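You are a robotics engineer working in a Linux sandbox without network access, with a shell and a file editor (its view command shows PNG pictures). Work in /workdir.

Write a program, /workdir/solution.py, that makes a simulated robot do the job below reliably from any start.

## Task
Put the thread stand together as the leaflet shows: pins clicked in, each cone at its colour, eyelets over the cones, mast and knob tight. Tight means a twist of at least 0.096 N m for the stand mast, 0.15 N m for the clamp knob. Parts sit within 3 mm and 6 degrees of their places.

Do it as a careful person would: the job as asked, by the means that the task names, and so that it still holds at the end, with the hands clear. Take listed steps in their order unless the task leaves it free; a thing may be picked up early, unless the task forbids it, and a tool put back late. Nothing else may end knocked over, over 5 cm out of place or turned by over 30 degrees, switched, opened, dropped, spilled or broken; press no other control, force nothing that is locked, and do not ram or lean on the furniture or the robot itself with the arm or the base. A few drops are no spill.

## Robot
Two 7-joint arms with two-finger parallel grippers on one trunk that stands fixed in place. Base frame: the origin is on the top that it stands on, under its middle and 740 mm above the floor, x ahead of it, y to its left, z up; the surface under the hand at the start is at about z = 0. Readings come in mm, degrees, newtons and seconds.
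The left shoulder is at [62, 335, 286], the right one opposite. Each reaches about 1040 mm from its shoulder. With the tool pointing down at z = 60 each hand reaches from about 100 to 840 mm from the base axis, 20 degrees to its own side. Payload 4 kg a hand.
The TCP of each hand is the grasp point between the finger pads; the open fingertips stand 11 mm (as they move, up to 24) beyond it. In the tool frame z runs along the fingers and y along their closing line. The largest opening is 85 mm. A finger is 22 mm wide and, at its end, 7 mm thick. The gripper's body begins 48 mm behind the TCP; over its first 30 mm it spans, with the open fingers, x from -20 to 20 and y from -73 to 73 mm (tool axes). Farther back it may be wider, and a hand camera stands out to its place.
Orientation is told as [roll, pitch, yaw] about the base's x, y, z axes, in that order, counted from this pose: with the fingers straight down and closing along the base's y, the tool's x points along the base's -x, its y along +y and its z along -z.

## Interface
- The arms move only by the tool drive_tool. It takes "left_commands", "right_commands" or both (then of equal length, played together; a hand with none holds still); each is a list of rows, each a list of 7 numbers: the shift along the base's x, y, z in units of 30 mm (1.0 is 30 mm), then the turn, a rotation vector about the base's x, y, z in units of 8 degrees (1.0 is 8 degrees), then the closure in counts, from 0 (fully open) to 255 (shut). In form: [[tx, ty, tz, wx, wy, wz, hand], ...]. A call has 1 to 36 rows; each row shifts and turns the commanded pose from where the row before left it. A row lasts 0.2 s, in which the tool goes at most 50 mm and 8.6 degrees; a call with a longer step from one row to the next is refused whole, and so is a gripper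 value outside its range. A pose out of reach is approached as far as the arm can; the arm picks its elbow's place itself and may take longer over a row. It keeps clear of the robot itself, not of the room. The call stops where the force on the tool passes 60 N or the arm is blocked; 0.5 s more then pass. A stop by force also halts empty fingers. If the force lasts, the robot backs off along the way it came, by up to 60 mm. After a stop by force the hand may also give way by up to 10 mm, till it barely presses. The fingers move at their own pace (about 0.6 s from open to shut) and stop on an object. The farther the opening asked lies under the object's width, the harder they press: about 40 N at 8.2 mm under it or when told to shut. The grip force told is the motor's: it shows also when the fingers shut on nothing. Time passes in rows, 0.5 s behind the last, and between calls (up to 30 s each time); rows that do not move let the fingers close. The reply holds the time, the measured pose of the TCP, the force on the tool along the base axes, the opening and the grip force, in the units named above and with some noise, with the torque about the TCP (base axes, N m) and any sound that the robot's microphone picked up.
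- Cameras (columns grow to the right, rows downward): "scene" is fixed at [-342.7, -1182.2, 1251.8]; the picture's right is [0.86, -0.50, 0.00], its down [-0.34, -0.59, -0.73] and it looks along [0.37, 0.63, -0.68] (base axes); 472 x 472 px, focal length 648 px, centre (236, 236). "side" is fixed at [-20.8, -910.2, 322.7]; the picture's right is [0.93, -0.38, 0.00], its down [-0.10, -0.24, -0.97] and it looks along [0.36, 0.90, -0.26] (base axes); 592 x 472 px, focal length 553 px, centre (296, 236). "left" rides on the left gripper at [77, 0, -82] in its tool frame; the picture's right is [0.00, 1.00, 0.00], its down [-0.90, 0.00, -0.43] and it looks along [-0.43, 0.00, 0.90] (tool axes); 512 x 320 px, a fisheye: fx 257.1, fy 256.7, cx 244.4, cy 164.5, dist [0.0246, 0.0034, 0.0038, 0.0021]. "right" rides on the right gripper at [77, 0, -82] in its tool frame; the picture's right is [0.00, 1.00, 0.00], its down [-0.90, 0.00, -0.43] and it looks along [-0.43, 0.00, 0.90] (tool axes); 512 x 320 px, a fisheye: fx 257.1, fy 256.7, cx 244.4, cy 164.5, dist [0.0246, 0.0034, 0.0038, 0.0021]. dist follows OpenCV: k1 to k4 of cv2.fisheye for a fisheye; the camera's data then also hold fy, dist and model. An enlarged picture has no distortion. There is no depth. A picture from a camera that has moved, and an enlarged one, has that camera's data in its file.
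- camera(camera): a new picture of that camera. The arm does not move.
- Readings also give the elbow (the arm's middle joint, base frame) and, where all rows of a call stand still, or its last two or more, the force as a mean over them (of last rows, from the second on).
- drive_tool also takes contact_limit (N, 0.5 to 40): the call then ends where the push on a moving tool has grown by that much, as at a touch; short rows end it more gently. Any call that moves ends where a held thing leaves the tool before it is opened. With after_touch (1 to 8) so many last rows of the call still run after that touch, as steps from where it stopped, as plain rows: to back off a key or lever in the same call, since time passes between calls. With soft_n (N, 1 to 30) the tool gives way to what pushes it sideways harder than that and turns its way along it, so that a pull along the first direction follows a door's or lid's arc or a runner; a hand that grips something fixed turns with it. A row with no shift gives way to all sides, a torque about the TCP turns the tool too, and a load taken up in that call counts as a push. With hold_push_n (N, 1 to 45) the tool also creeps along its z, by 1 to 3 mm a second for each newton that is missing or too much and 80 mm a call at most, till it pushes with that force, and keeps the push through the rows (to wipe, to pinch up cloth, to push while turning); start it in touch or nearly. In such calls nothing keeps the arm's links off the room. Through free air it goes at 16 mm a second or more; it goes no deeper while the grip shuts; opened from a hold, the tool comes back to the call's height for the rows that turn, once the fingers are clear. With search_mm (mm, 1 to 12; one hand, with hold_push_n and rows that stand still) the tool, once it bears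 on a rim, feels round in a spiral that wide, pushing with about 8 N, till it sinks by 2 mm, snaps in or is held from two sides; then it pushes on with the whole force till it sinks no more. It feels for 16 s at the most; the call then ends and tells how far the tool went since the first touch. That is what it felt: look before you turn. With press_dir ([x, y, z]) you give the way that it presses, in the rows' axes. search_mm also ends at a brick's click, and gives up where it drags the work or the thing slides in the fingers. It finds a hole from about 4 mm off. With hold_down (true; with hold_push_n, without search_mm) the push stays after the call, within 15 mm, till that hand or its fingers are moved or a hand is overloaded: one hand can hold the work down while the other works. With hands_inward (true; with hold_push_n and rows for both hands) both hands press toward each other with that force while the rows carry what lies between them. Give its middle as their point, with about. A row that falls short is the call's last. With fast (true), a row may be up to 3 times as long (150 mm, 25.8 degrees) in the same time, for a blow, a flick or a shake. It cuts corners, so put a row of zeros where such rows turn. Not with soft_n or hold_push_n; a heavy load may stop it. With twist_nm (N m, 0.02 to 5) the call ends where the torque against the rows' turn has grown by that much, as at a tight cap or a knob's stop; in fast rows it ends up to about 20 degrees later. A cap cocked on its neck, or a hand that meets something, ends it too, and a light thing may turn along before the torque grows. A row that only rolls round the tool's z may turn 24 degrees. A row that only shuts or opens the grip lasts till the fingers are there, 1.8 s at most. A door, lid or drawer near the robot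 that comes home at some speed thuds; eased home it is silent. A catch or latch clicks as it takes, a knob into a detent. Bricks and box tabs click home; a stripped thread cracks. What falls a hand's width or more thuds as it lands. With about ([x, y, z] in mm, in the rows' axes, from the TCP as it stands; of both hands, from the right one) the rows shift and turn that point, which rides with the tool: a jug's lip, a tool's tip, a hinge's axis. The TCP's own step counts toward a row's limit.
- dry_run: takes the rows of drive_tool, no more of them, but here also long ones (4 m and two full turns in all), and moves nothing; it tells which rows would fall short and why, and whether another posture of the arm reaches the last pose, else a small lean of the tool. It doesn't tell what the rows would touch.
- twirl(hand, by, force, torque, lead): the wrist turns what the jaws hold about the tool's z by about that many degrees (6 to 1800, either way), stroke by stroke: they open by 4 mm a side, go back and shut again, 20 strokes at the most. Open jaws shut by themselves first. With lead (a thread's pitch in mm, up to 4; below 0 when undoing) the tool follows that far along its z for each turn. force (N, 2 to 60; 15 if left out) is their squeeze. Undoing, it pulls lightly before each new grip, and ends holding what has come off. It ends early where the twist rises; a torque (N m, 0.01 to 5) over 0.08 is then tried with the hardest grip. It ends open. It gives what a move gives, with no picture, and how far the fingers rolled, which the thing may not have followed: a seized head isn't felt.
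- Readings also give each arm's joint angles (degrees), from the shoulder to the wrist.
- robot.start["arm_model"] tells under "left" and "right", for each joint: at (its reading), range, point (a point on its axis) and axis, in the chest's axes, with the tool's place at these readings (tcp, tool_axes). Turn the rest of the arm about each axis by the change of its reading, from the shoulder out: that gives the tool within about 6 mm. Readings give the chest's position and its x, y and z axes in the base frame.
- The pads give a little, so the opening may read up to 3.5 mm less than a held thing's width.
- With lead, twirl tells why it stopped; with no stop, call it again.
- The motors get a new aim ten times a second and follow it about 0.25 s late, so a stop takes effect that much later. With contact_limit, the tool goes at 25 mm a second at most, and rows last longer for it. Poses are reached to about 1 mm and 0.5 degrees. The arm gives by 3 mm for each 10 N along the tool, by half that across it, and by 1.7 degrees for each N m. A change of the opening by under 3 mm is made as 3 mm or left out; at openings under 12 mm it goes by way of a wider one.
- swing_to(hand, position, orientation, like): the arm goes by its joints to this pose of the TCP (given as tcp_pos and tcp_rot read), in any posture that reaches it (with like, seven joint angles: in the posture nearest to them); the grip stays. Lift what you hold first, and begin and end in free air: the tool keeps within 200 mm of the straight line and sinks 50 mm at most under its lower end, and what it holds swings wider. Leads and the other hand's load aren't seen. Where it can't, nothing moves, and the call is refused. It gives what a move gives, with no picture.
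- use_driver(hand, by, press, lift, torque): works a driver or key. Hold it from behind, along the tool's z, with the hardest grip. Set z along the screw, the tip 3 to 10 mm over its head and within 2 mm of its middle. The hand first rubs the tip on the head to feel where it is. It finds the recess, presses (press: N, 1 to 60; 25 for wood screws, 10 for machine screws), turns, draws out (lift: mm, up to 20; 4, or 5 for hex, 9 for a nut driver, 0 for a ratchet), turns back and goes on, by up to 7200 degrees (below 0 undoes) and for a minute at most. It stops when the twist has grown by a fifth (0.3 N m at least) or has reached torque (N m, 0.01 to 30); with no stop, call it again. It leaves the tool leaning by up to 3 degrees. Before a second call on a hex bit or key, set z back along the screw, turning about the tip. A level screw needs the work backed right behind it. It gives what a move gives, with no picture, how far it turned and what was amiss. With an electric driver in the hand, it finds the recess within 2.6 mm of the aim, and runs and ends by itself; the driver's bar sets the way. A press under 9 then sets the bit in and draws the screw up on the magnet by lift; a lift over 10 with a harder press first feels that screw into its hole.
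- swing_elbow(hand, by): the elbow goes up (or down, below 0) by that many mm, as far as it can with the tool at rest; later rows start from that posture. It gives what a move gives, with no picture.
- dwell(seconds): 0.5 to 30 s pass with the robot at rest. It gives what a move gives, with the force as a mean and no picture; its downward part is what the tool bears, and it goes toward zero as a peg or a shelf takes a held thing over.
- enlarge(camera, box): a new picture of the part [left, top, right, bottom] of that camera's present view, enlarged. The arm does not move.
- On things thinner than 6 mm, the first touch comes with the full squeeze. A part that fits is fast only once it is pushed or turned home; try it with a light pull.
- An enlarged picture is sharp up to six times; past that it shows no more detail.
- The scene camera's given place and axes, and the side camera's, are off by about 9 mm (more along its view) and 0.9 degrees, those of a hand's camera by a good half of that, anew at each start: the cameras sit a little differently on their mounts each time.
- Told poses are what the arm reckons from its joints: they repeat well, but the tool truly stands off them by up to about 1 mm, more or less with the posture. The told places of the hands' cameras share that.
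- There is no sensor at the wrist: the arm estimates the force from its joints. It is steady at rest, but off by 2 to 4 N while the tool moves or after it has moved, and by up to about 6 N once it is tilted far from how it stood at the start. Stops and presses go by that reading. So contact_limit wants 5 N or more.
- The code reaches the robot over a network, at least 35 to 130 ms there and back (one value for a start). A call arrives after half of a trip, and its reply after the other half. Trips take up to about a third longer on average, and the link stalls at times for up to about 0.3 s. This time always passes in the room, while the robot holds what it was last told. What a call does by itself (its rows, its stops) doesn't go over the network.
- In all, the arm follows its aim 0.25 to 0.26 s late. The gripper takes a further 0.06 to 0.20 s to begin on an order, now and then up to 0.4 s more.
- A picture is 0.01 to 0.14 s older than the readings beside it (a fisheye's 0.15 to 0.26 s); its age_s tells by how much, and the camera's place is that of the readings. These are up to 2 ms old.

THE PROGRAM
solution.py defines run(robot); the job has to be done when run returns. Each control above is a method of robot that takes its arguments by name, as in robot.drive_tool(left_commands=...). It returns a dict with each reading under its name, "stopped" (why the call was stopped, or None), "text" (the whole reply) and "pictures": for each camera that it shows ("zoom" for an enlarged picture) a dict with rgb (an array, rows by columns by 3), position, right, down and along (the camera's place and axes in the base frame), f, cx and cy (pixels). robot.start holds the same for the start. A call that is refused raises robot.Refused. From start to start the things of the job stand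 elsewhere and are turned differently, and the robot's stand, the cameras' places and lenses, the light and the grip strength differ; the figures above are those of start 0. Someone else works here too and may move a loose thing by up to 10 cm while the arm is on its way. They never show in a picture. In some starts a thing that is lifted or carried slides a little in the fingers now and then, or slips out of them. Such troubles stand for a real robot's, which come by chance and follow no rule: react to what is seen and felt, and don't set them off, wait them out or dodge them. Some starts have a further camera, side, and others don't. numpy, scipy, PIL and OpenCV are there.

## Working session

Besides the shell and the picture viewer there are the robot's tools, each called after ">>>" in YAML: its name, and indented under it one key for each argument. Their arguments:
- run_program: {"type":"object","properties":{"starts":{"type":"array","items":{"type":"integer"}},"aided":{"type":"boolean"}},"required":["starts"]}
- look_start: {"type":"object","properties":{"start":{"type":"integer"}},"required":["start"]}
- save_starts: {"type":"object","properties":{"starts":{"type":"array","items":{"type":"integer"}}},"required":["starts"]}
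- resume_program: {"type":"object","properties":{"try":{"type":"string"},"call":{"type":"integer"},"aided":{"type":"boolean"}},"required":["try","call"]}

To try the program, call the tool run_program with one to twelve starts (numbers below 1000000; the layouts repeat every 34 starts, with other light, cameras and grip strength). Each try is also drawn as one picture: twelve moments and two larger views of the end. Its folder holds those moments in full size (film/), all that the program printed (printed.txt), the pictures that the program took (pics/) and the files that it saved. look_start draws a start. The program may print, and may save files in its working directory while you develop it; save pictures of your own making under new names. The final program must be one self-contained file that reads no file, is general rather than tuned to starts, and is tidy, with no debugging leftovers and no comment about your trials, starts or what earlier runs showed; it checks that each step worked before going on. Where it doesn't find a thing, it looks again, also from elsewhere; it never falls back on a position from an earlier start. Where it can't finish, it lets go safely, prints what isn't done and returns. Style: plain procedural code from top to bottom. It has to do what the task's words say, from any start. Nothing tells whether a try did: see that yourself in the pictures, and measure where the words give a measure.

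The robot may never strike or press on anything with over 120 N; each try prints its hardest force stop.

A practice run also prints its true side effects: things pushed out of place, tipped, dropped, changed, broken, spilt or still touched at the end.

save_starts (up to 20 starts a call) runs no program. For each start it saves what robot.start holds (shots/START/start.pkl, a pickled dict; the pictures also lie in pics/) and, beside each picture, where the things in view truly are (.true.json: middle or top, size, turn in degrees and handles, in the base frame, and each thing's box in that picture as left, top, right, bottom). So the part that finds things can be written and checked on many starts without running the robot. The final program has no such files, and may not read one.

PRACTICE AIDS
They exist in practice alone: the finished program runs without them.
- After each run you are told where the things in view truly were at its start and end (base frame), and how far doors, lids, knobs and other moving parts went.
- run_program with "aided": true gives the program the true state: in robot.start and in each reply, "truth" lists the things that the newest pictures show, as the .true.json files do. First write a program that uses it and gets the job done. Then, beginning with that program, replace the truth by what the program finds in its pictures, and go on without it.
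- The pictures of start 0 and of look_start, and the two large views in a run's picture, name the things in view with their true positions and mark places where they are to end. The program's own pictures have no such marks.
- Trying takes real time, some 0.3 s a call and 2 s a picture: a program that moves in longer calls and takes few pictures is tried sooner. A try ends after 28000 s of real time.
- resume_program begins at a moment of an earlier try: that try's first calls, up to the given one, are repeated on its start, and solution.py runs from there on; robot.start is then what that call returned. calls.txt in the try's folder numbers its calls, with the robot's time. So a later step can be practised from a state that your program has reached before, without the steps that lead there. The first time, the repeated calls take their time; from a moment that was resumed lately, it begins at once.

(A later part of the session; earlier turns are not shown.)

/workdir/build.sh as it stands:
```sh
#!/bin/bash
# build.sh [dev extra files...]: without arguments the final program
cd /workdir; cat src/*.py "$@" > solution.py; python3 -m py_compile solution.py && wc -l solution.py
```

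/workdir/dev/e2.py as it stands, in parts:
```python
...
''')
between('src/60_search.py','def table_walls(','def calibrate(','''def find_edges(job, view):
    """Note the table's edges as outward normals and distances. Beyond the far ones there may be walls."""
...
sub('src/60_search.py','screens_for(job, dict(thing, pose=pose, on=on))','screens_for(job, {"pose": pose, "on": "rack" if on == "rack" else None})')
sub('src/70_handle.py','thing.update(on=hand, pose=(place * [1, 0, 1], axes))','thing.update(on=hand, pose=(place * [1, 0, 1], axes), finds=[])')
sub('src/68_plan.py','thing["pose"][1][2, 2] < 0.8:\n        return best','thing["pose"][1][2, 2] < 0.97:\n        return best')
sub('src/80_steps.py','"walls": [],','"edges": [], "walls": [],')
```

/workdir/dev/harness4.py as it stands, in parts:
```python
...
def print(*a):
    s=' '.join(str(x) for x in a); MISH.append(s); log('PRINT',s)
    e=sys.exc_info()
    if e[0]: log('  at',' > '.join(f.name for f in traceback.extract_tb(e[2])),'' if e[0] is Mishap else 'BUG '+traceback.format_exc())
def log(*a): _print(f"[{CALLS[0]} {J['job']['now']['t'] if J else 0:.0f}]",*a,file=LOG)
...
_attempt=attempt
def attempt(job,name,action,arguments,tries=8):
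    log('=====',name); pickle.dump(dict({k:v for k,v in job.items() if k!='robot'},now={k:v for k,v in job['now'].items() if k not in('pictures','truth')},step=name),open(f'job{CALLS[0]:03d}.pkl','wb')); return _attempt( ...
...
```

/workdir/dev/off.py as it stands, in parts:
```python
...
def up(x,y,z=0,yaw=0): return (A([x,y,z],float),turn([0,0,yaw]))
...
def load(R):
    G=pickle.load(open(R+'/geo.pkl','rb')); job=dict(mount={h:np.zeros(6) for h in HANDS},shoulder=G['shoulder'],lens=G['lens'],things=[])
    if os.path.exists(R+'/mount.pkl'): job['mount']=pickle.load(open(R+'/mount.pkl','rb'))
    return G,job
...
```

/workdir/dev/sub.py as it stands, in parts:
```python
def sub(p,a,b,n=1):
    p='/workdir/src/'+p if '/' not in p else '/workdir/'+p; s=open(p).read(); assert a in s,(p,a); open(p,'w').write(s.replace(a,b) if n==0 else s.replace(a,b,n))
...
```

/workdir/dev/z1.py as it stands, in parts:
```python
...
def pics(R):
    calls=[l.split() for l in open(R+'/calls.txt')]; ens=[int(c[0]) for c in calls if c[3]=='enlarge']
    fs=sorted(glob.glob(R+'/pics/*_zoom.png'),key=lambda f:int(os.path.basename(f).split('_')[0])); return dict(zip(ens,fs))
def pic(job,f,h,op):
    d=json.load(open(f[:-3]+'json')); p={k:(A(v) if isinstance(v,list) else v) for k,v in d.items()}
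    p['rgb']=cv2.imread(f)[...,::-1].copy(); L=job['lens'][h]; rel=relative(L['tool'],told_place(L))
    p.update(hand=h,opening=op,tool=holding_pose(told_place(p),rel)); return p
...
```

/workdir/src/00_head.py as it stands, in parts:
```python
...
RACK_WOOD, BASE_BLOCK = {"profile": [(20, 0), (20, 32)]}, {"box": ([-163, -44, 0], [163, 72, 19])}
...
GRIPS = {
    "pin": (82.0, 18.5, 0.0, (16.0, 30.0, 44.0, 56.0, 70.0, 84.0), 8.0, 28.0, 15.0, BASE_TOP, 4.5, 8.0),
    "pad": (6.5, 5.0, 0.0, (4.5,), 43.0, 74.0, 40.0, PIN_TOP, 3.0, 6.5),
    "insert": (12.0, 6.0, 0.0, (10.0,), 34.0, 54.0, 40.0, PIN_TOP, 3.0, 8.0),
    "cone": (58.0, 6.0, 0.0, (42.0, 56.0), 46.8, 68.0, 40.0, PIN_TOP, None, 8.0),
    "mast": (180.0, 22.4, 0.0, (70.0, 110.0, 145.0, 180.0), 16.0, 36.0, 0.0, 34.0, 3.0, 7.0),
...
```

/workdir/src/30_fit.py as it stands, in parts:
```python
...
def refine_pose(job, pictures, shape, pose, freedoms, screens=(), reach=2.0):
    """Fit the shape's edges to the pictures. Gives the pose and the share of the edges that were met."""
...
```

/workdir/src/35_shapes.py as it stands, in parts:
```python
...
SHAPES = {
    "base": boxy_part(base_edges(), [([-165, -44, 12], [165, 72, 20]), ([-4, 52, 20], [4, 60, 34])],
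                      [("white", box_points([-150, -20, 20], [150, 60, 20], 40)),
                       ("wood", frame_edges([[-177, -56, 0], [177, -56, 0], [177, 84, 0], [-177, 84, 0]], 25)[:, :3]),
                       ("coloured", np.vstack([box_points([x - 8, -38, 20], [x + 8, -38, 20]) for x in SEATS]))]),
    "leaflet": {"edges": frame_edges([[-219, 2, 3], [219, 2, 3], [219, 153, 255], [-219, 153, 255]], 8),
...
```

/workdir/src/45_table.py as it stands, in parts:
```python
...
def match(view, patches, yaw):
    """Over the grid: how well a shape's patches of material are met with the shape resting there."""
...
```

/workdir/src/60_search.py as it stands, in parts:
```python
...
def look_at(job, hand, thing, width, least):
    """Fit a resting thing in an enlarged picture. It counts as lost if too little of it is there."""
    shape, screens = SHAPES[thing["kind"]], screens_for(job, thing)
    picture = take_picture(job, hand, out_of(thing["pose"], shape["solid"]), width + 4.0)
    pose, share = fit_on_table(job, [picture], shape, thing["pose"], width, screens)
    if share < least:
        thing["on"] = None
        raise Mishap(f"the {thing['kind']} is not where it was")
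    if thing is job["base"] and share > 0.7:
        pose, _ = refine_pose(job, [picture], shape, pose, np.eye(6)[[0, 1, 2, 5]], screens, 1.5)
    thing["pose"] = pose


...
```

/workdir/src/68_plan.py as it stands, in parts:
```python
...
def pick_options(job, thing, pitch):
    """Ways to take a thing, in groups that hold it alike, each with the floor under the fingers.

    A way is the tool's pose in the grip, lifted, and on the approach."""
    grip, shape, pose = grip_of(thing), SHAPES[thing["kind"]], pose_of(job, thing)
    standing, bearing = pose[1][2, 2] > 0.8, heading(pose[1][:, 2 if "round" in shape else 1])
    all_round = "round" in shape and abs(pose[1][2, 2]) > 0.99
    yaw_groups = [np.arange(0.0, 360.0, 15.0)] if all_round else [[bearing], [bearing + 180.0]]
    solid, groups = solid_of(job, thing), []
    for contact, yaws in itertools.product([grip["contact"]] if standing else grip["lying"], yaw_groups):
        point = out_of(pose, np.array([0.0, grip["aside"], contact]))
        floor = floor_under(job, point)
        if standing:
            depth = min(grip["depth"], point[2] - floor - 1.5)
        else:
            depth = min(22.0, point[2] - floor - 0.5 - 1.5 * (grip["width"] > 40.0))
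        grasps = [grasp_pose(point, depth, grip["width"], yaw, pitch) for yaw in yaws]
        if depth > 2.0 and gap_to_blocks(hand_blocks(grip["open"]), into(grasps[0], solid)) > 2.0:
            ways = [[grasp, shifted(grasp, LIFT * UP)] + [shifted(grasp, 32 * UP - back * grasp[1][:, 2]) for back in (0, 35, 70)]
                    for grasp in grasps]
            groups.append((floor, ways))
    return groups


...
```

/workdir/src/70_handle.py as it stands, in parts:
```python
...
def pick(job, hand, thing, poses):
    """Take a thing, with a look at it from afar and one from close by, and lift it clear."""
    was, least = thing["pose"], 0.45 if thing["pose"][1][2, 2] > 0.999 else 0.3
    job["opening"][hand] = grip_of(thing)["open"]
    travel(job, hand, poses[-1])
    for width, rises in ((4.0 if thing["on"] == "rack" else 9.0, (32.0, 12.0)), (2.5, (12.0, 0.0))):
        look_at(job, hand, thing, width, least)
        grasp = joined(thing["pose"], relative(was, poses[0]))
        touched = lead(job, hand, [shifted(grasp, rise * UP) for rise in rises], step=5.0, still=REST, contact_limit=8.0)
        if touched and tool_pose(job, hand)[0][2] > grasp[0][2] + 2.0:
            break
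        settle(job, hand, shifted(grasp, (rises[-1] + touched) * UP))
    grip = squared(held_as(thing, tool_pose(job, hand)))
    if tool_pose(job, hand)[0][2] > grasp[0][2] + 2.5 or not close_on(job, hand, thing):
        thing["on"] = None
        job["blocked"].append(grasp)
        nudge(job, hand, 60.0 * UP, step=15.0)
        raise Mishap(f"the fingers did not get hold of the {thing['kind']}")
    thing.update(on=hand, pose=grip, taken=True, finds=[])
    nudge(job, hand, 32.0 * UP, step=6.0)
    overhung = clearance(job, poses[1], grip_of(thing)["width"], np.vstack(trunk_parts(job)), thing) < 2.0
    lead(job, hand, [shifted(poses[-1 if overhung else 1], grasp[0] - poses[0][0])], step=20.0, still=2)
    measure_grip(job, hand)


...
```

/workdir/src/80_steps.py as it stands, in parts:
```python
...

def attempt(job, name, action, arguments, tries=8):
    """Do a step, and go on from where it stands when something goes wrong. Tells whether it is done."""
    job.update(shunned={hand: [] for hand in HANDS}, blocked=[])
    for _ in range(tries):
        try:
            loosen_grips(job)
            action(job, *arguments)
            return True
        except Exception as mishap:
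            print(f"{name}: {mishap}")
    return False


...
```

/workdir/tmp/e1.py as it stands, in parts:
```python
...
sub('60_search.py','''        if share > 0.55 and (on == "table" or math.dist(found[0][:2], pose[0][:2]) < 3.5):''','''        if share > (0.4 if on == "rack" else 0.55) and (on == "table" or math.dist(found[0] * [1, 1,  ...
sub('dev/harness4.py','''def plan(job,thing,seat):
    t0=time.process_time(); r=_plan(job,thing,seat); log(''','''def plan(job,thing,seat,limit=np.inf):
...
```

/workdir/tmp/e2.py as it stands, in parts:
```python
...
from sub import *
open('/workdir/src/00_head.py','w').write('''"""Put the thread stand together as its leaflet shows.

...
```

```bash
cd /workdir && cat > dev/z2.py <<'EOF'
# height-free refit of the two looks before each pick
__name__='x'; exec(open('/workdir/dev/z1.py').read())
for R in sorted(glob.glob('/workdir/runs/'+sys.argv[1]+'_start*')):
    P=pics(R); job=pickle.load(open(sorted(glob.glob(R+'/job*.pkl'),key=os.path.getmtime)[-1],'rb')); out={}; kind=None
    for l in open(R+'/log.txt'):
        m=re.search(r'PICK (.*?) (left|right) ',l)
        if m: kind,h,n=m[1],m[2],0
        m=re.match(r'\[(\d+) \d+\] fit (\w+) \[(.*?)\] (\S+) .*share (.*)',l)
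        if m and kind and m[2]==kind.split()[-1] and int(m[1]) in P and m[2] in sys.argv[2:]:
            n+=1; xyz=[float(x) for x in m[3].split()]
            if xyz[2] not in (0,6) or n!=2: continue
            p=pic(job,P[int(m[1])],h,GRIPS[m[2]][5]); pose=up(*xyz,float(m[4]))
            pose,s=refine_pose(job,[p],SHAPES[kind],pose,np.eye(6)[[0,1,2,5]],[(RACK_WOOD,up(*xyz[:2]))]*(xyz[2]==6),1.5)
            out.setdefault(m[2],[]).append(f"{h[0]}{pose[0][2]-xyz[2]:+.1f}({m[5][2:]}>{100*s:.0f})")
    print(R[-3:],*(k+' '+' '.join(v[:6]) for k,v in out.items()),sep=' | ')
EOF
python3 dev/z2.py 053 pad insert bar knob
```

```text
158 | pad r-0.5(94>95) r-0.4(95>97) r-0.6(91>95) r-0.0(98>97) r-0.2(96>97) l+0.5(00>100) | insert l+0.5(97>95) l+0.3(96>96) l+0.3(99>98) r-0.7(96>97) | bar r-1.0(81>97) r-1.0(80>97) | knob r+0.7(75>89)
164 | pad r-0.3(98>97) r-0.1(97>97) l+1.1(97>21) l+0.4(98>98) l+0.6(95>29) | insert l-0.1(96>62) l+0.4(99>98) r-0.1(97>99) l+0.7(87>97) | bar l-0.2(96>98) l-0.4(98>98) | knob r+0.0(57>49) r-0.9(74>72)
166 | pad r+0.1(99>99) r+0.3(96>96) r+0.2(99>98) l-0.0(98>28) | insert l-0.3(97>20) l-0.4(99>13) l+0.3(00>100) r+0.3(97>98) | bar r+0.1(99>100) | knob r+1.8(70>86) r+1.2(71>85)
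168 | pad r+0.6(98>97) l+1.1(99>20) r+0.6(99>100) l+0.5(96>34) | insert r+0.5(99>99) r+0.6(99>98) l-0.2(99>14) r+0.5(99>99) | bar l+0.1(98>27) | knob r+1.5(70>86) r+0.7(60>82)
169 | pad l-1.6(87>98) l-1.6(80>98) l-1.5(70>41) r-0.2(95>95) l-0.8(79>43) l-1.8(75>98)
170 | pad r-0.3(95>95) r-0.1(98>98) l-0.6(99>99) r-0.4(97>97) | insert l-0.7(97>22) l-0.4(96>94) r+0.3(00>0) r-0.0(99>99) r+0.5(99>97) l-0.1(98>94) | bar r-0.6(97>98) | knob r+0.6(72>85)
171 | pad l-0.4(97>97) l-0.4(94>97) l-0.8(96>74) l-1.2(95>59) | insert r+0.2(99>99) l-0.1(14>9) l-0.8(96>71) r+0.3(95>94) l-0.2(84>99) | bar r+0.1(85>85) | knob r+0.5(71>88)
172 | pad r-0.3(94>95) r+1.1(02>2) l+0.2(97>98) l-0.1(96>96) r+0.4(99>100) r+0.2(97>97) | insert r-0.2(97>98) r-0.0(97>96) r-0.3(97>97) r-0.2(93>94) | bar l-0.3(98>98) | knob r+1.3(71>84)
173 | pad r+0.4(98>97) r-0.1(96>96) l-1.2(96>57) r-0.0(99>99) l-0.9(00>43) | insert l-0.2(98>12) r+0.2(99>98) r+0.4(97>97) r+0.3(99>99) | bar r-0.1(99>99) | knob r+0.8(75>84)
174 | pad r-0.1(99>99) l-1.1(99>32) r+0.2(98>98) r+0.6(66>94) | insert l-0.5(99>20) l+0.1(93>22) l-0.6(00>35) r-0.0(98>98) | bar l-0.2(88>51) | knob l+1.4(75>57)
```

```bash
cd /workdir && python3 - <<'EOF'
import sys; sys.path.insert(0,'dev')
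from sub import sub
sub('60_search.py','''    """Fit a resting thing in an enlarged picture. It counts as lost if too little of it is there."""
''','''    """Fit a resting thing in an enlarged picture. It counts as lost if too little of it is there.

    The hand truly stands a little higher or lower than told, so where that matters the height is fitted too."""
''')
sub('60_search.py','''    if thing is job["base"] and share > 0.7:''','''    if thing["kind"] in ("base", "pad") and share > 0.7:''')
sub('00_head.py','''"pad": (6.5, 5.0,''','''"pad": (6.5, 5.8,''')
sub('68_plan.py','''        if standing:
            depth = min(grip["depth"], point[2] - floor - 1.5)
''','''        if standing:
            depth = min(grip["depth"], point[2] - floor - 0.5)
''')
sub('70_handle.py','''        job["blocked"].append(grasp)
''','''        job["blocked"].append(grasp)
        job["shunned"][hand].append(grasp)
''')
sub('80_steps.py','''arguments, tries=8):''','''arguments, tries=12):''')
sub('dev/harness4.py','''arguments,tries=8):''','''arguments,tries=12):''')
EOF
cat > dev/x18.py <<'EOF'


_steps=steps
def steps(job): return _steps(job)[:8]
_close=close_on
def close_on(job,hand,thing):
    z=job['now'][hand+'_tcp_pos'][2]; r=_close(job,hand,thing)
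    if thing['kind']=='pad': log('  CLOSE',r,f"padz {thing['pose'][0][2]:.1f} z {z} -> {job['now'][hand+'_tcp_pos'][2]}")
    return r
EOF
cat dev/res.py; ./build.sh dev/harness4.py dev/x18.py
```

```text
def load_job(robot, cands):
    r=robot.dwell(seconds=0.5); best=None
    for tr,c in cands:
        for l in open(f'/workdir/runs/{tr}/log.txt'):
            if l.startswith(f'[{c} ') and '=====' in l:
                job=pickle.load(open(f'/workdir/runs/{tr}/job{c:03d}.pkl','rb'))
                d=abs(float(l.split()[1][:-1])-r['t'])+min(np.linalg.norm(job['aim'][h][0]-r[h+'_tcp_pos']) if job['aim'][h] else 5 for h in HANDS)
                if best is None or d<best[0]: best=(d,job,c,l.split('===== ')[1].strip())
    d,job,c,name=best; job.update(robot=robot,now=r); CALLS[0]=c+1; J['job']=job
    if 'mirror' not in job: job['mirror']={'left':np.ones(7),'right':A([-1,1,-1,1,-1,1,-1.])}
    log('resumed',name,d); return job,[s[0] for s in steps(job)].index(name)
2311 solution.py
```

>>> run_program:
  starts: [169,158,172,148,157,163,155,73]

```text
start 169: the program ran to its end; ended at 1664 s after 900 calls; force stops 0; side effects: none; picture: runs/054_start169/film.png
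truly, at the start (base frame, mm): stand base middle [289.0, 30.0, 17.0], turned -89.0 degrees; felt pad middle [295.0, -303.0, 5.0], turned 160.0 degrees; cone insert middle [233.0, 448.0, 22.0], turned -87.0 degrees; thread cone middle [397.0, 416.0, 54.0], turned -10.0 degrees; felt pad middle [347.0, -202.0, 5.0], turned 152.0 degrees; cone insert middle [192.0, 254.0, 22.0], turned -100.0 degrees; thread cone middle [323.0, 265.0, 54.0], turned -90.0 degrees; felt pad middle [86.0, -182.0, 5.0], turned -93.0 degrees; cone insert middle [129.0, -3.0, 22.0], turned -24.0 degrees; thread cone middle [180.0, 371.0, 54.0], turned -27.0 degrees; felt pad middle [310.0, -433.0, 5.0], turned -164.0 degrees; cone insert middle [136.0, 162.0, 22.0], turned -163.0 degrees; thread cone middle [422.0, 283.0, 54.0], turned -40.0 degrees; guide bar middle [427.0, 53.0, 5.0], turned -90.0 degrees; spool pin middle [445.0, -160.0, 56.0], turned 0.0 degrees; spool pin middle [445.0, -205.0, 56.0], turned 0.0 degrees
truly, at the end (base frame, mm): stand base middle [289.0, 30.0, 17.0], turned -89.0 degrees; felt pad middle [275.0, 69.0, 25.0], turned 178.0 degrees; cone insert middle [233.0, 448.0, 22.0], turned -87.0 degrees; thread cone middle [397.0, 416.0, 54.0], turned -10.0 degrees; felt pad middle [273.0, 149.0, 25.0], turned 151.0 degrees; cone insert middle [192.0, 254.0, 22.0], turned -100.0 degrees; thread cone middle [323.0, 265.0, 54.0], turned -90.0 degrees; felt pad middle [279.0, -90.0, 25.0], turned -107.0 degrees; cone insert middle [129.0, -3.0, 22.0], turned -24.0 degrees; thread cone middle [180.0, 371.0, 54.0], turned -27.0 degrees; felt pad middle [276.0, -10.0, 25.0], turned -85.0 degrees; cone insert middle [136.0, 162.0, 22.0], turned -163.0 degrees;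 thread cone middle [422.0, 283.0, 54.0], turned -40.0 degrees; guide bar middle [427.0, 53.0, 5.0], turned -90.0 degrees; spool pin middle [273.0, 149.0, 55.0], turned -28.0 degrees; spool pin middle [274.0, 70.0, 55.0], turned -29.0 degrees
the pin at the yellow mark: the pin slipped out of the right hand; the pin at the yellow mark: the pin slipped out of the right hand; the pin at the yellow mark: the pin does not click in; the pin at the yellow mark: the pin does not click in; the pin at the yellow mark: the pin does not click in; the pin at the yellow mark: the pin does not click in; the pin at the yellow mark: the pin does not click in; the pin at the yellow mark: the pin does not click in real 1651

start 158: the program ran to its end; ended at 584 s after 374 calls; force stops 0; side effects: none; picture: runs/054_start158/film.png
truly, at the start (base frame, mm): stand base middle [289.0, -37.0, 17.0], turned -92.0 degrees; felt pad middle [561.0, -452.0, 5.0], turned 43.0 degrees; cone insert middle [503.0, 460.0, 22.0], turned 71.0 degrees; thread cone middle [598.0, 453.0, 54.0], turned -28.0 degrees; felt pad middle [197.0, -301.0, 5.0], turned 57.0 degrees; cone insert middle [241.0, 216.0, 22.0], turned -64.0 degrees; thread cone middle [361.0, 258.0, 54.0], turned -67.0 degrees; felt pad middle [413.0, -258.0, 5.0], turned -19.0 degrees; cone insert middle [554.0, 246.0, 22.0], turned 166.0 degrees; thread cone middle [209.0, 317.0, 54.0], turned 85.0 degrees; felt pad middle [310.0, -459.0, 5.0], turned 128.0 degrees; cone insert middle [473.0, 393.0, 22.0], turned 130.0 degrees; thread cone middle [443.0, 269.0, 54.0], turned -1.0 degrees; guide bar middle [472.0, 41.0, 5.0], turned -75.0 degrees; spool pin middle [495.0, -210.0, 56.0], turned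 0.0 degrees; spool pin middle [495.0, -255.0, 56.0], turned 0.0 degrees
truly, at the end (base frame, mm): stand base middle [289.0, -37.0, 17.0], turned -92.0 degrees; felt pad middle [280.0, 83.0, 25.0], turned 100.0 degrees; cone insert middle [503.0, 460.0, 22.0], turned 71.0 degrees; thread cone middle [598.0, 453.0, 54.0], turned -28.0 degrees; felt pad middle [270.0, -156.0, 25.0], turned 24.0 degrees; cone insert middle [241.0, 216.0, 22.0], turned -64.0 degrees; thread cone middle [361.0, 258.0, 54.0], turned -67.0 degrees; felt pad middle [276.0, 3.0, 25.0], turned 24.0 degrees; cone insert middle [554.0, 246.0, 22.0], turned 166.0 degrees; thread cone middle [209.0, 317.0, 54.0], turned 85.0 degrees; felt pad middle [274.0, -76.0, 25.0], turned -144.0 degrees; cone insert middle [473.0, 393.0, 22.0], turned 130.0 degrees; thread cone middle [443.0, 269.0, 54.0], turned -1.0 degrees; guide bar middle [472.0, 41.0, 5.0], turned -75.0 degrees; spool pin middle [280.0, 83.0, 55.0], turned -33.0 degrees; spool pin middle [276.0, 3.0, 55.0], turned -43.0 degrees
the pad at the green mark: the pad slipped out of the right hand real 651

start 172: the program ran to its end; ended at 538 s after 357 calls; force stops 0; side effects: none; picture: runs/054_start172/film.png
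truly, at the start (base frame, mm): stand base middle [335.0, 80.0, 17.0], turned -90.0 degrees; felt pad middle [290.0, -293.0, 5.0], turned -124.0 degrees; cone insert middle [204.0, 188.0, 22.0], turned -39.0 degrees; thread cone middle [366.0, 535.0, 54.0], turned 103.0 degrees; felt pad middle [625.0, -297.0, 5.0], turned 156.0 degrees; cone insert middle [154.0, 277.0, 22.0], turned 62.0 degrees; thread cone middle [366.0, 306.0, 54.0], turned 84.0 degrees; felt pad middle [354.0, -183.0, 5.0], turned -168.0 degrees; cone insert middle [196.0, 123.0, 22.0], turned -46.0 degrees; thread cone middle [163.0, 434.0, 54.0], turned -14.0 degrees; felt pad middle [285.0, -439.0, 5.0], turned -68.0 degrees; cone insert middle [280.0, 294.0, 22.0], turned 51.0 degrees; thread cone middle [476.0, 302.0, 54.0], turned 166.0 degrees; guide bar middle [470.0, 108.0, 5.0], turned -87.0 degrees; spool pin middle [495.0, -110.0, 56.0], turned 0.0 degrees; spool pin middle [495.0, -155.0, 56.0], turned 0.0 degrees
truly, at the end (base frame, mm): stand base middle [335.0, 80.0, 17.0], turned -90.0 degrees; felt pad middle [322.0, 40.0, 25.0], turned -109.0 degrees; cone insert middle [204.0, 188.0, 22.0], turned -39.0 degrees; thread cone middle [366.0, 535.0, 54.0], turned 103.0 degrees; felt pad middle [321.0, 201.0, 25.0], turned -145.0 degrees; cone insert middle [154.0, 277.0, 22.0], turned 62.0 degrees; thread cone middle [366.0, 306.0, 54.0], turned 84.0 degrees; felt pad middle [321.0, 120.0, 25.0], turned -152.0 degrees; cone insert middle [196.0, 123.0, 22.0], turned -46.0 degrees; thread cone middle [163.0, 434.0, 54.0], turned -14.0 degrees; felt pad middle [321.0, -40.0, 25.0], turned 23.0 degrees; cone insert middle [280.0, 294.0, 22.0], turned 51.0 degrees; thread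 cone middle [476.0, 302.0, 54.0], turned 166.0 degrees; guide bar middle [470.0, 108.0, 5.0], turned -87.0 degrees; spool pin middle [321.0, 200.0, 55.0], turned -30.0 degrees; spool pin middle [321.0, 120.0, 55.0], turned -30.0 degrees
 real 609

start 148: the program ran to its end; ended at 556 s after 360 calls; force stops 0; side effects: none; picture: runs/054_start148/film.png
truly, at the start (base frame, mm): stand base middle [337.0, -27.0, 17.0], turned -92.0 degrees; felt pad middle [575.0, -385.0, 5.0], turned 65.0 degrees; cone insert middle [369.0, 356.0, 22.0], turned -126.0 degrees; thread cone middle [528.0, 378.0, 54.0], turned -151.0 degrees; felt pad middle [315.0, -307.0, 5.0], turned -118.0 degrees; cone insert middle [183.0, -53.0, 22.0], turned -50.0 degrees; thread cone middle [383.0, 232.0, 54.0], turned 1.0 degrees; felt pad middle [202.0, -167.0, 5.0], turned 148.0 degrees; cone insert middle [212.0, 227.0, 22.0], turned -132.0 degrees; thread cone middle [214.0, 368.0, 54.0], turned 19.0 degrees; felt pad middle [172.0, -296.0, 5.0], turned -39.0 degrees; cone insert middle [324.0, 507.0, 22.0], turned -148.0 degrees; thread cone middle [528.0, 193.0, 54.0], turned -151.0 degrees; guide bar middle [484.0, -13.0, 5.0], turned -99.0 degrees; spool pin middle [495.0, -210.0, 56.0], turned 0.0 degrees; spool pin middle [495.0, -255.0, 56.0], turned 0.0 degrees
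truly, at the end (base frame, mm): stand base middle [337.0, -27.0, 17.0], turned -92.0 degrees; felt pad middle [327.0, 93.0, 25.0], turned 110.0 degrees; cone insert middle [369.0, 356.0, 22.0], turned -126.0 degrees; thread cone middle [528.0, 378.0, 54.0], turned -151.0 degrees; felt pad middle [322.0, -66.0, 25.0], turned -104.0 degrees; cone insert middle [183.0, -53.0, 22.0], turned -50.0 degrees; thread cone middle [383.0, 232.0, 54.0], turned 1.0 degrees; felt pad middle [324.0, 13.0, 25.0], turned 163.0 degrees; cone insert middle [212.0, 227.0, 22.0], turned -132.0 degrees; thread cone middle [214.0, 368.0, 54.0], turned 19.0 degrees; felt pad middle [320.0, -147.0, 25.0], turned -71.0 degrees; cone insert middle [324.0, 507.0, 22.0], turned -148.0 degrees; thread cone middle [528.0, 193.0, 54.0], turned -151.0 degrees; guide bar middle [484.0, -13.0, 5.0], turned -99.0 degrees; spool pin middle [327.0, 93.0, 55.0], turned -32.0 degrees; spool pin middle [325.0, 13.0, 55.0], turned -32.0 degrees
 real 620

start 157: the program ran to its end; ended at 574 s after 364 calls; force stops 0; side effects: none; picture: runs/054_start157/film.png
truly, at the start (base frame, mm): stand base middle [334.0, -60.0, 17.0], turned -89.0 degrees; felt pad middle [314.0, -390.0, 5.0], turned -82.0 degrees; cone insert middle [118.0, -16.0, 22.0], turned 35.0 degrees; thread cone middle [598.0, 334.0, 54.0], turned -131.0 degrees; felt pad middle [98.0, -217.0, 5.0], turned 16.0 degrees; cone insert middle [620.0, 250.0, 22.0], turned -102.0 degrees; thread cone middle [459.0, 144.0, 54.0], turned 21.0 degrees; felt pad middle [220.0, -247.0, 5.0], turned 16.0 degrees; cone insert middle [488.0, 214.0, 22.0], turned 90.0 degrees; thread cone middle [308.0, 249.0,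 54.0], turned 38.0 degrees; felt pad middle [203.0, -469.0, 5.0], turned 93.0 degrees; cone insert middle [171.0, -93.0, 22.0], turned -31.0 degrees; thread cone middle [323.0, 154.0, 54.0], turned 9.0 degrees; guide bar middle [469.0, -83.0, 5.0], turned -86.0 degrees; spool pin middle [495.0, -260.0, 56.0], turned 0.0 degrees; spool pin middle [495.0, -305.0, 56.0], turned 0.0 degrees
truly, at the end (base frame, mm): stand base middle [334.0, -60.0, 17.0], turned -89.0 degrees; felt pad middle [320.0, -21.0, 25.0], turned -7.0 degrees; cone insert middle [118.0, -16.0, 22.0], turned 35.0 degrees; thread cone middle [598.0, 334.0, 54.0], turned -131.0 degrees; felt pad middle [323.0, -181.0, 25.0], turned -56.0 degrees; cone insert middle [620.0, 250.0, 22.0], turned -102.0 degrees; thread cone middle [459.0, 144.0, 54.0], turned 21.0 degrees; felt pad middle [319.0, 59.0, 25.0], turned 63.0 degrees; cone insert middle [488.0, 214.0, 22.0], turned 90.0 degrees; thread cone middle [308.0, 249.0, 54.0], turned 38.0 degrees; felt pad middle [321.0, -101.0, 25.0], turned 140.0 degrees; cone insert middle [171.0, -93.0, 22.0], turned -31.0 degrees; thread cone middle [323.0, 154.0, 54.0], turned 9.0 degrees; guide bar middle [469.0, -83.0, 5.0], turned -86.0 degrees; spool pin middle [319.0, 59.0, 55.0], turned -29.0 degrees; spool pin middle [320.0, -21.0, 55.0], turned -44.0 degrees
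the pad at the yellow mark: the fingers did not get hold of the pad real 651

start 163: the program ran to its end; ended at 542 s after 341 calls; force stops 0; side effects: none; picture: runs/054_start163/film.png
truly, at the start (base frame, mm): stand base middle [339.0, 83.0, 17.0], turned 91.0 degrees; felt pad middle [679.0, -306.0, 5.0], turned -31.0 degrees; cone insert middle [478.0, 382.0, 22.0], turned 120.0 degrees; thread cone middle [417.0, 587.0, 54.0], turned -43.0 degrees; felt pad middle [135.0, -206.0, 5.0], turned 113.0 degrees; cone insert middle [199.0, 199.0, 22.0], turned -22.0 degrees; thread cone middle [336.0, 309.0, 54.0], turned 180.0 degrees; felt pad middle [323.0, -374.0, 5.0], turned 11.0 degrees; cone insert middle [516.0, 309.0, 22.0], turned 158.0 degrees; thread cone middle [194.0, 450.0, 54.0], turned -178.0 degrees; felt pad middle [264.0, -140.0, 5.0], turned 106.0 degrees; cone insert middle [250.0, 303.0, 22.0], turned -105.0 degrees; thread cone middle [361.0, 431.0, 54.0], turned -17.0 degrees; guide bar middle [477.0, 117.0, 5.0], turned -79.0 degrees; spool pin middle [495.0, -110.0, 56.0], turned 0.0 degrees; spool pin middle [495.0, -155.0, 56.0], turned 0.0 degrees
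truly, at the end (base frame, mm): stand base middle [339.0, 83.0, 17.0], turned 91.0 degrees; felt pad middle [355.0, -37.0, 25.0], turned 11.0 degrees; cone insert middle [478.0, 382.0, 22.0], turned 120.0 degrees; thread cone middle [417.0, 587.0, 54.0], turned -43.0 degrees; felt pad middle [353.0, 203.0, 25.0], turned 127.0 degrees; cone insert middle [199.0, 199.0, 22.0], turned -22.0 degrees; thread cone middle [336.0, 309.0, 54.0], turned 180.0 degrees; felt pad middle [353.0, 123.0, 25.0], turned 72.0 degrees; cone insert middle [516.0, 309.0, 22.0], turned 158.0 degrees; thread cone middle [194.0, 450.0, 54.0], turned -178.0 degrees; felt pad middle [354.0, 42.0, 25.0], turned 138.0 degrees; cone insert middle [250.0, 303.0, 22.0], turned -105.0 degrees; thread cone middle [361.0, 431.0, 54.0], turned -17.0 degrees; guide bar middle [477.0, 117.0, 5.0], turned -79.0 degrees; spool pin middle [355.0, -37.0, 55.0], turned -44.0 degrees; spool pin middle [354.0, 43.0, 55.0], turned -44.0 degrees
 real 612

start 155: the program ran to its end; ended at 761 s after 459 calls; force stops 0; side effects: none; picture: runs/054_start155/film.png
truly, at the start (base frame, mm): stand base middle [292.0, 83.0, 17.0], turned -89.0 degrees; felt pad middle [389.0, -409.0, 5.0], turned 151.0 degrees; cone insert middle [172.0, 58.0, 22.0], turned -122.0 degrees; thread cone middle [295.0, 467.0, 54.0], turned 79.0 degrees; felt pad middle [105.0, -196.0, 5.0], turned -129.0 degrees; cone insert middle [380.0, 479.0, 22.0], turned -23.0 degrees; thread cone middle [410.0, 279.0, 54.0], turned 6.0 degrees; felt pad middle [343.0, -161.0, 5.0], turned 22.0 degrees; cone insert middle [132.0, 247.0, 22.0], turned -28.0 degrees; thread cone middle [159.0, 493.0, 54.0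], turned 180.0 degrees; felt pad middle [532.0, -341.0, 5.0], turned 103.0 degrees; cone insert middle [433.0, 412.0, 22.0], turned 100.0 degrees; thread cone middle [324.0, 325.0, 54.0], turned -25.0 degrees; guide bar middle [414.0, 100.0, 5.0], turned -90.0 degrees; spool pin middle [445.0, -110.0, 56.0], turned 0.0 degrees; spool pin middle [445.0, -155.0, 56.0], turned 0.0 degrees
truly, at the end (base frame, mm): stand base middle [292.0, 83.0, 17.0], turned -89.0 degrees; felt pad middle [279.0, 43.0, 25.0], turned -78.0 degrees; cone insert middle [172.0, 58.0, 22.0], turned -122.0 degrees; thread cone middle [295.0, 467.0, 54.0], turned 79.0 degrees; felt pad middle [281.0, -37.0, 25.0], turned -172.0 degrees; cone insert middle [380.0, 479.0, 22.0], turned -23.0 degrees; thread cone middle [410.0, 279.0, 54.0], turned 6.0 degrees; felt pad middle [277.0, 122.0, 25.0], turned 9.0 degrees; cone insert middle [132.0, 247.0, 22.0], turned -28.0 degrees; thread cone middle [159.0, 493.0, 54.0], turned 180.0 degrees; felt pad middle [276.0, 202.0, 25.0], turned 162.0 degrees; cone insert middle [433.0, 412.0, 22.0], turned 100.0 degrees; thread cone middle [324.0, 325.0, 54.0], turned -25.0 degrees; guide bar middle [414.0, 100.0, 5.0], turned -90.0 degrees; spool pin middle [276.0, 202.0, 55.0], turned 61.0 degrees; spool pin middle [277.0, 122.0, 55.0], turned -28.0 degrees
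the pad at the yellow mark: the pad slipped out of the right hand; the pad at the yellow mark: the pad slipped out of the right hand; the pad at the yellow mark: the fingers did not get hold of the pad; the pad at the blue mark: the pad is not where it was real 796

start 73: the program ran to its end; ended at 921 s after 485 calls; force stops 0; side effects: none; picture: runs/054_start73/film.png
truly, at the start (base frame, mm): stand base middle [383.0, 5.0, 17.0], turned -179.0 degrees; felt pad middle [-91.0, 32.0, 5.0], turned 95.0 degrees; cone insert middle [501.0, 120.0, 22.0], turned 148.0 degrees; thread cone middle [839.0, -94.0, 54.0], turned 162.0 degrees; felt pad middle [186.0, -336.0, 5.0], turned 149.0 degrees; cone insert middle [759.0, 14.0, 22.0], turned -119.0 degrees; thread cone middle [632.0, -133.0, 54.0], turned -170.0 degrees; felt pad middle [250.0, 149.0, 5.0], turned 118.0 degrees; cone insert middle [473.0, 185.0, 22.0], turned -3.0 degrees; thread cone middle [652.0, 15.0, 54.0], turned -66.0 degrees; felt pad middle [158.0, 247.0, 5.0], turned -150.0 degrees; cone insert middle [722.0, 222.0, 22.0], turned 127.0 degrees; thread cone middle [720.0, -96.0, 54.0], turned -69.0 degrees; guide bar middle [450.0, -114.0, 5.0], turned 180.0 degrees; spool pin middle [240.0, -145.0, 56.0], turned -90.0 degrees; spool pin middle [195.0, -145.0, 56.0], turned -90.0 degrees
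truly, at the end (base frame, mm): stand base middle [383.0, 5.0, 17.0], turned -179.0 degrees; felt pad middle [343.0, 18.0, 25.0], turned -128.0 degrees; cone insert middle [501.0, 120.0, 22.0], turned 148.0 degrees; thread cone middle [839.0, -94.0, 54.0], turned 162.0 degrees; felt pad middle [263.0, 16.0, 25.0], turned -135.0 degrees; cone insert middle [759.0, 14.0, 22.0], turned -119.0 degrees; thread cone middle [632.0, -133.0, 54.0], turned -170.0 degrees; felt pad middle [503.0, 22.0, 25.0], turned 74.0 degrees; cone insert middle [473.0, 185.0, 22.0], turned -3.0 degrees; thread cone middle [652.0, 15.0, 54.0], turned -66.0 degrees; felt pad middle [423.0, 20.0, 25.0], turned -117.0 degrees; cone insert middle [722.0, 222.0, 22.0], turned 127.0 degrees; thread cone middle [720.0, -96.0, 54.0], turned -69.0 degrees; guide bar middle [450.0, -114.0, 5.0], turned 180.0 degrees; spool pin middle [503.0, 22.0, 55.0], turned -59.0 degrees; spool pin middle [423.0, 21.0, 55.0], turned -44.0 degrees
 real 1018
```

```bash
cd /workdir; ./build.sh >/dev/null; for f in runs/054_start*/log.txt; do echo -n "$(echo $f | sed 's/runs.054_start//;s/.log.txt//'): "; grep -h "  ease\|CLOSE\|PADTRY" $f | sed 's/^\[[^]]*\] *//;s/ease /e/;s/CLOSE //;s/padz //;s/ -> />/;s/PADTRY \(.\)[a-z]* \(.\) y [-0-9.]* \([a-zA-Z]*\).*/\1\2\3|/;s/True/T/;s/False/FAIL/' | tr '\n' ' '; echo; done; awk '/===== the pin at the yellow/{f=1} /===== the pin at the blue/{f=0} f' runs/054_start169/log.txt | grep "PRINT\|found\|PICK\|free\|SPOTF\|snap\|pop\|over\|PUT" | sed 's/array//' | cut -c1-130 | head -50
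```

```text
148: e1 53.6 3.2 T -0.1 z 22.8>22.5 r0ok| e1 54.0 2.7 T -0.3 z 23.1>25.3 l0ok| e1 54.0 2.4 T -0.4 z 22.8>22.6 l0ok| e1 54.0 2.5 T -0.1 z 23.8>26.3 l0ok| 
155: e2 54.3 2.7 T 0.2 z 23.6>25.4 r0ok| e2 54.0 2.1 T -0.1 z 23.2>25.5 l0ok| e1 53.6 2.6 T -0.1 z 22.8>23.3 e1 53.6 2.0 T 0.0 z 22.9>24.8 e3 55.3 4.3 FAIL 0.2 z 23.3>23.3 e1 54.0 2.3 T 0.1 z 23.1>25.2 r0ok| e1 54.3 2.1 T -0.1 z 23.4>25.2 l0ok| 
157: e1 54.0 2.0 T 0.0 z 23.2>25.8 l0ok| e1 54.0 2.2 T -0.0 z 23.9>26.5 r0ok| e3 53.2 0.7 FAIL 0.3 z 25.9>27.1 e1 53.6 1.5 T -0.1 z 24.5>26.4 r0ok| e1 53.6 1.6 T 0.2 z 23.4>23.4 l0ok| 
158: e2 54.1 3.7 T -0.7 z 22.3>24.5 r0ok| e2 54.5 1.8 T -0.3 z 23.0>24.7 e3 52.8 2.3 T -0.5 z 22.2>24.5 r0ok| e1 54.1 2.4 T -0.3 z 23.1>25.2 r0ok| e1 54.5 1.8 T 0.3 z 23.1>24.4 l0ok| 
163: e1 53.7 2.2 T 0.0 z 22.8>22.2 r0ok| e1 54.0 2.6 T -0.1 z 23.1>23.1 l0ok| e1 53.7 2.9 T -0.1 z 23.2>25.6 r0ok| e1 53.7 2.7 T -0.2 z 22.8>24.5 l0ok| 
169: e1 53.5 2.5 T -1.2 z 21.6>21.5 l0ok| e1 54.0 1.5 T -1.4 z 21.2>21.4 l0ok| e1 53.5 2.0 T -0.0 z 23.8>25.7 r0ok| e1 54.3 2.3 T -0.8 z 21.8>23.5 l0ok| 
172: e1 54.0 2.7 T -0.5 z 22.5>24.9 r0ok| e1 54.0 1.9 T 0.0 z 23.3>25.7 l0ok| e1 53.7 2.6 T 0.1 z 22.5>23.1 l0ok| e1 53.7 2.7 T 0.1 z 24.8>25.2 r0ok| 
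73: e1 54.0 2.8 T -0.2 z 22.8>24.9 r0ok| e1 54.0 2.5 T 0.5 z 24.6>24.6 r0ok| e2 54.7 4.4 T 0.4 z 25.6>27.7 l0ok| e1 54.0 3.1 T -0.2 z 22.5>22.1 l0ok| 
[150 231] PICK pin right [ 444.8 -249.6    6. ] yaw,pitch [-90.  -0.]
[169 260] PRINT the pin at the yellow mark: the pin slipped out of the right hand
[169 260]   at attempt > click_pin > fetch > bring_over > bring_over > travel > lead > check_hold 
[184 283] SPOTF pin (([313.4, -29.4,  23.5]), 136, 90) 0.64 cpu 17
[201 331] SPOTF pin (([239.5,  40.2,  23.5]), -46, 90) 0.76 cpu 18
[201 331] free pin [309.5 -31.   23.5] 134.4 tilt 90.0 d [-3.8 -1.7  0. ] share 0.75
[201 331]   found pin table [239.5  40.2  23.5] 90
[203 355] PICK pin right [239.5  40.2  23.5] yaw,pitch [-45.5  25. ]
[221 387]   over [276.8 -10.7  20.5]
[245 422] PRINT the pin at the yellow mark: the pin slipped out of the right hand
[254 435] SPOTF pin (([221.8,  73.3,  22.6]), 126, 91) 0.55 cpu 17
[265 473] SPOTF pin (([221. ,  74.1,  23.5]), -57, 90) 0.65 cpu 16
[265 473] free pin [221.6  74.1  22.6] 125.5 tilt 91.2 d [-0.3  0.8  0. ] share 0.59
[276 505] free pin [273.1  -9.4   0.2] -88.5 tilt 3.8 d [-3.7  1.3 -5.3] share 0.14
[286 523]   found pin table [221.   74.1  23.5] 90
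[286 523] PICK pin right [221.   74.1  23.5] yaw,pitch [-57.4  25. ]
[304 554]   over [276.9 -11.   20.3]
[390 672] PRINT the pin at the yellow mark: the pin does not click in
[400 687] SPOTF pin (([ 332.4, -150.3,    0.1]), 0, 2) 0.30 cpu 18
[409 722] SPOTF pin (([ 379.3, -121.4,    0.1]), 0, 2) 0.13 cpu 19
[409 722] free pin [ 331.5 -155.6    0.1] 0.0 tilt 1.8 d [-0.9 -5.4  0. ] share 0.00
[421 761] free pin [277.6 -10.4   9.3] -88.3 tilt 6.7 d [1.1 0.2 4.3] share 0.70
[421 761]   found pin stand [40.  0.  5.] 0
[441 791] PRINT the pin at the yellow mark: the pin does not click in
[451 806] SPOTF pin (([276. ,  -7.4,  15.5]), 0, 3) 0.33 cpu 17
[463 842] SPOTF pin (([276.2,  -8.7,  15.6]), 0, 3) 0.26 cpu 18
[463 842] free pin [277.2 -10.1   8.8] 0.3 tilt 5.7 d [ 1.2 -2.8 -6.8] share 0.76
[475 878] free pin [277.5 -10.4   8.6] -88.2 tilt 5.7 d [1.  0.3 3.3] share 0.76
[475 878]   found pin stand [40.  0.  5.] 0
[495 909] PRINT the pin at the yellow mark: the pin does not click in
[505 923] SPOTF pin (([ 303.3, -135.5,    0.3]), 0, 6) 0.29 cpu 18
[517 960] SPOTF pin (([275.4, -91.7,  18.7]), 30, 71) 0.12 cpu 19
[517 960] free pin [ 306.1 -132.1    0.3] 0.3 tilt 6.4 d [2.9 3.4 0. ] share 0.08
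[529 997] free pin [277.6 -10.4   8.3] -88.2 tilt 6.3 d [1.3 0.  3. ] share 0.74
[529 997]   found pin stand [40.  0.  5.] 0
[551 1030] PRINT the pin at the yellow mark: the pin does not click in
[561 1045] SPOTF pin (([276.2,  -8.5,  17.6]), 0, 4) 0.28 cpu 17
[576 1086] SPOTF pin (([275.3,  -5.4,  21.7]), -86, 72) 0.14 cpu 17
[576 1086] free pin [276.2  -8.6  15.7] 0.1 tilt 3.9 d [ 0.  -0.  -1.9] share 0.38
[585 1119] free pin [276.9 -10.2   9.1] -88.4 tilt 6.3 d [0.5 0.1 3.7] share 0.73
[585 1119]   found pin stand [40.  0.  5.] 0
[605 1149] PRINT the pin at the yellow mark: the pin does not click in
[615 1164] SPOTF pin (([ 332.8, -147.5,    0. ]), 0, 0) 0.30 cpu 16
[627 1199] SPOTF pin (([ 380.5, -124.6,    0.1]), 0, 3) 0.11 cpu 18
[627 1199] free pin [ 332.1 -139.8    2.3] -0.0 tilt 1.9 d [-0.7  7.7  2.3] share 0.04
[639 1237] free pin [277.9 -10.3   8.8] -88.2 tilt 6.3 d [1.6 0.  3.6] share 0.72
[639 1237]   found pin stand [40.  0.  5.] 0
[660 1269] PRINT the pin at the yellow mark: the pin does not click in
[670 1284] SPOTF pin (([ 297.5, -145.2,    5.3]), 0, 3) 0.23 cpu 15
[682 1318] SPOTF pin (([ 239.2, -128.5,   18.9]), 26, 89) 0.23 cpu 18
```

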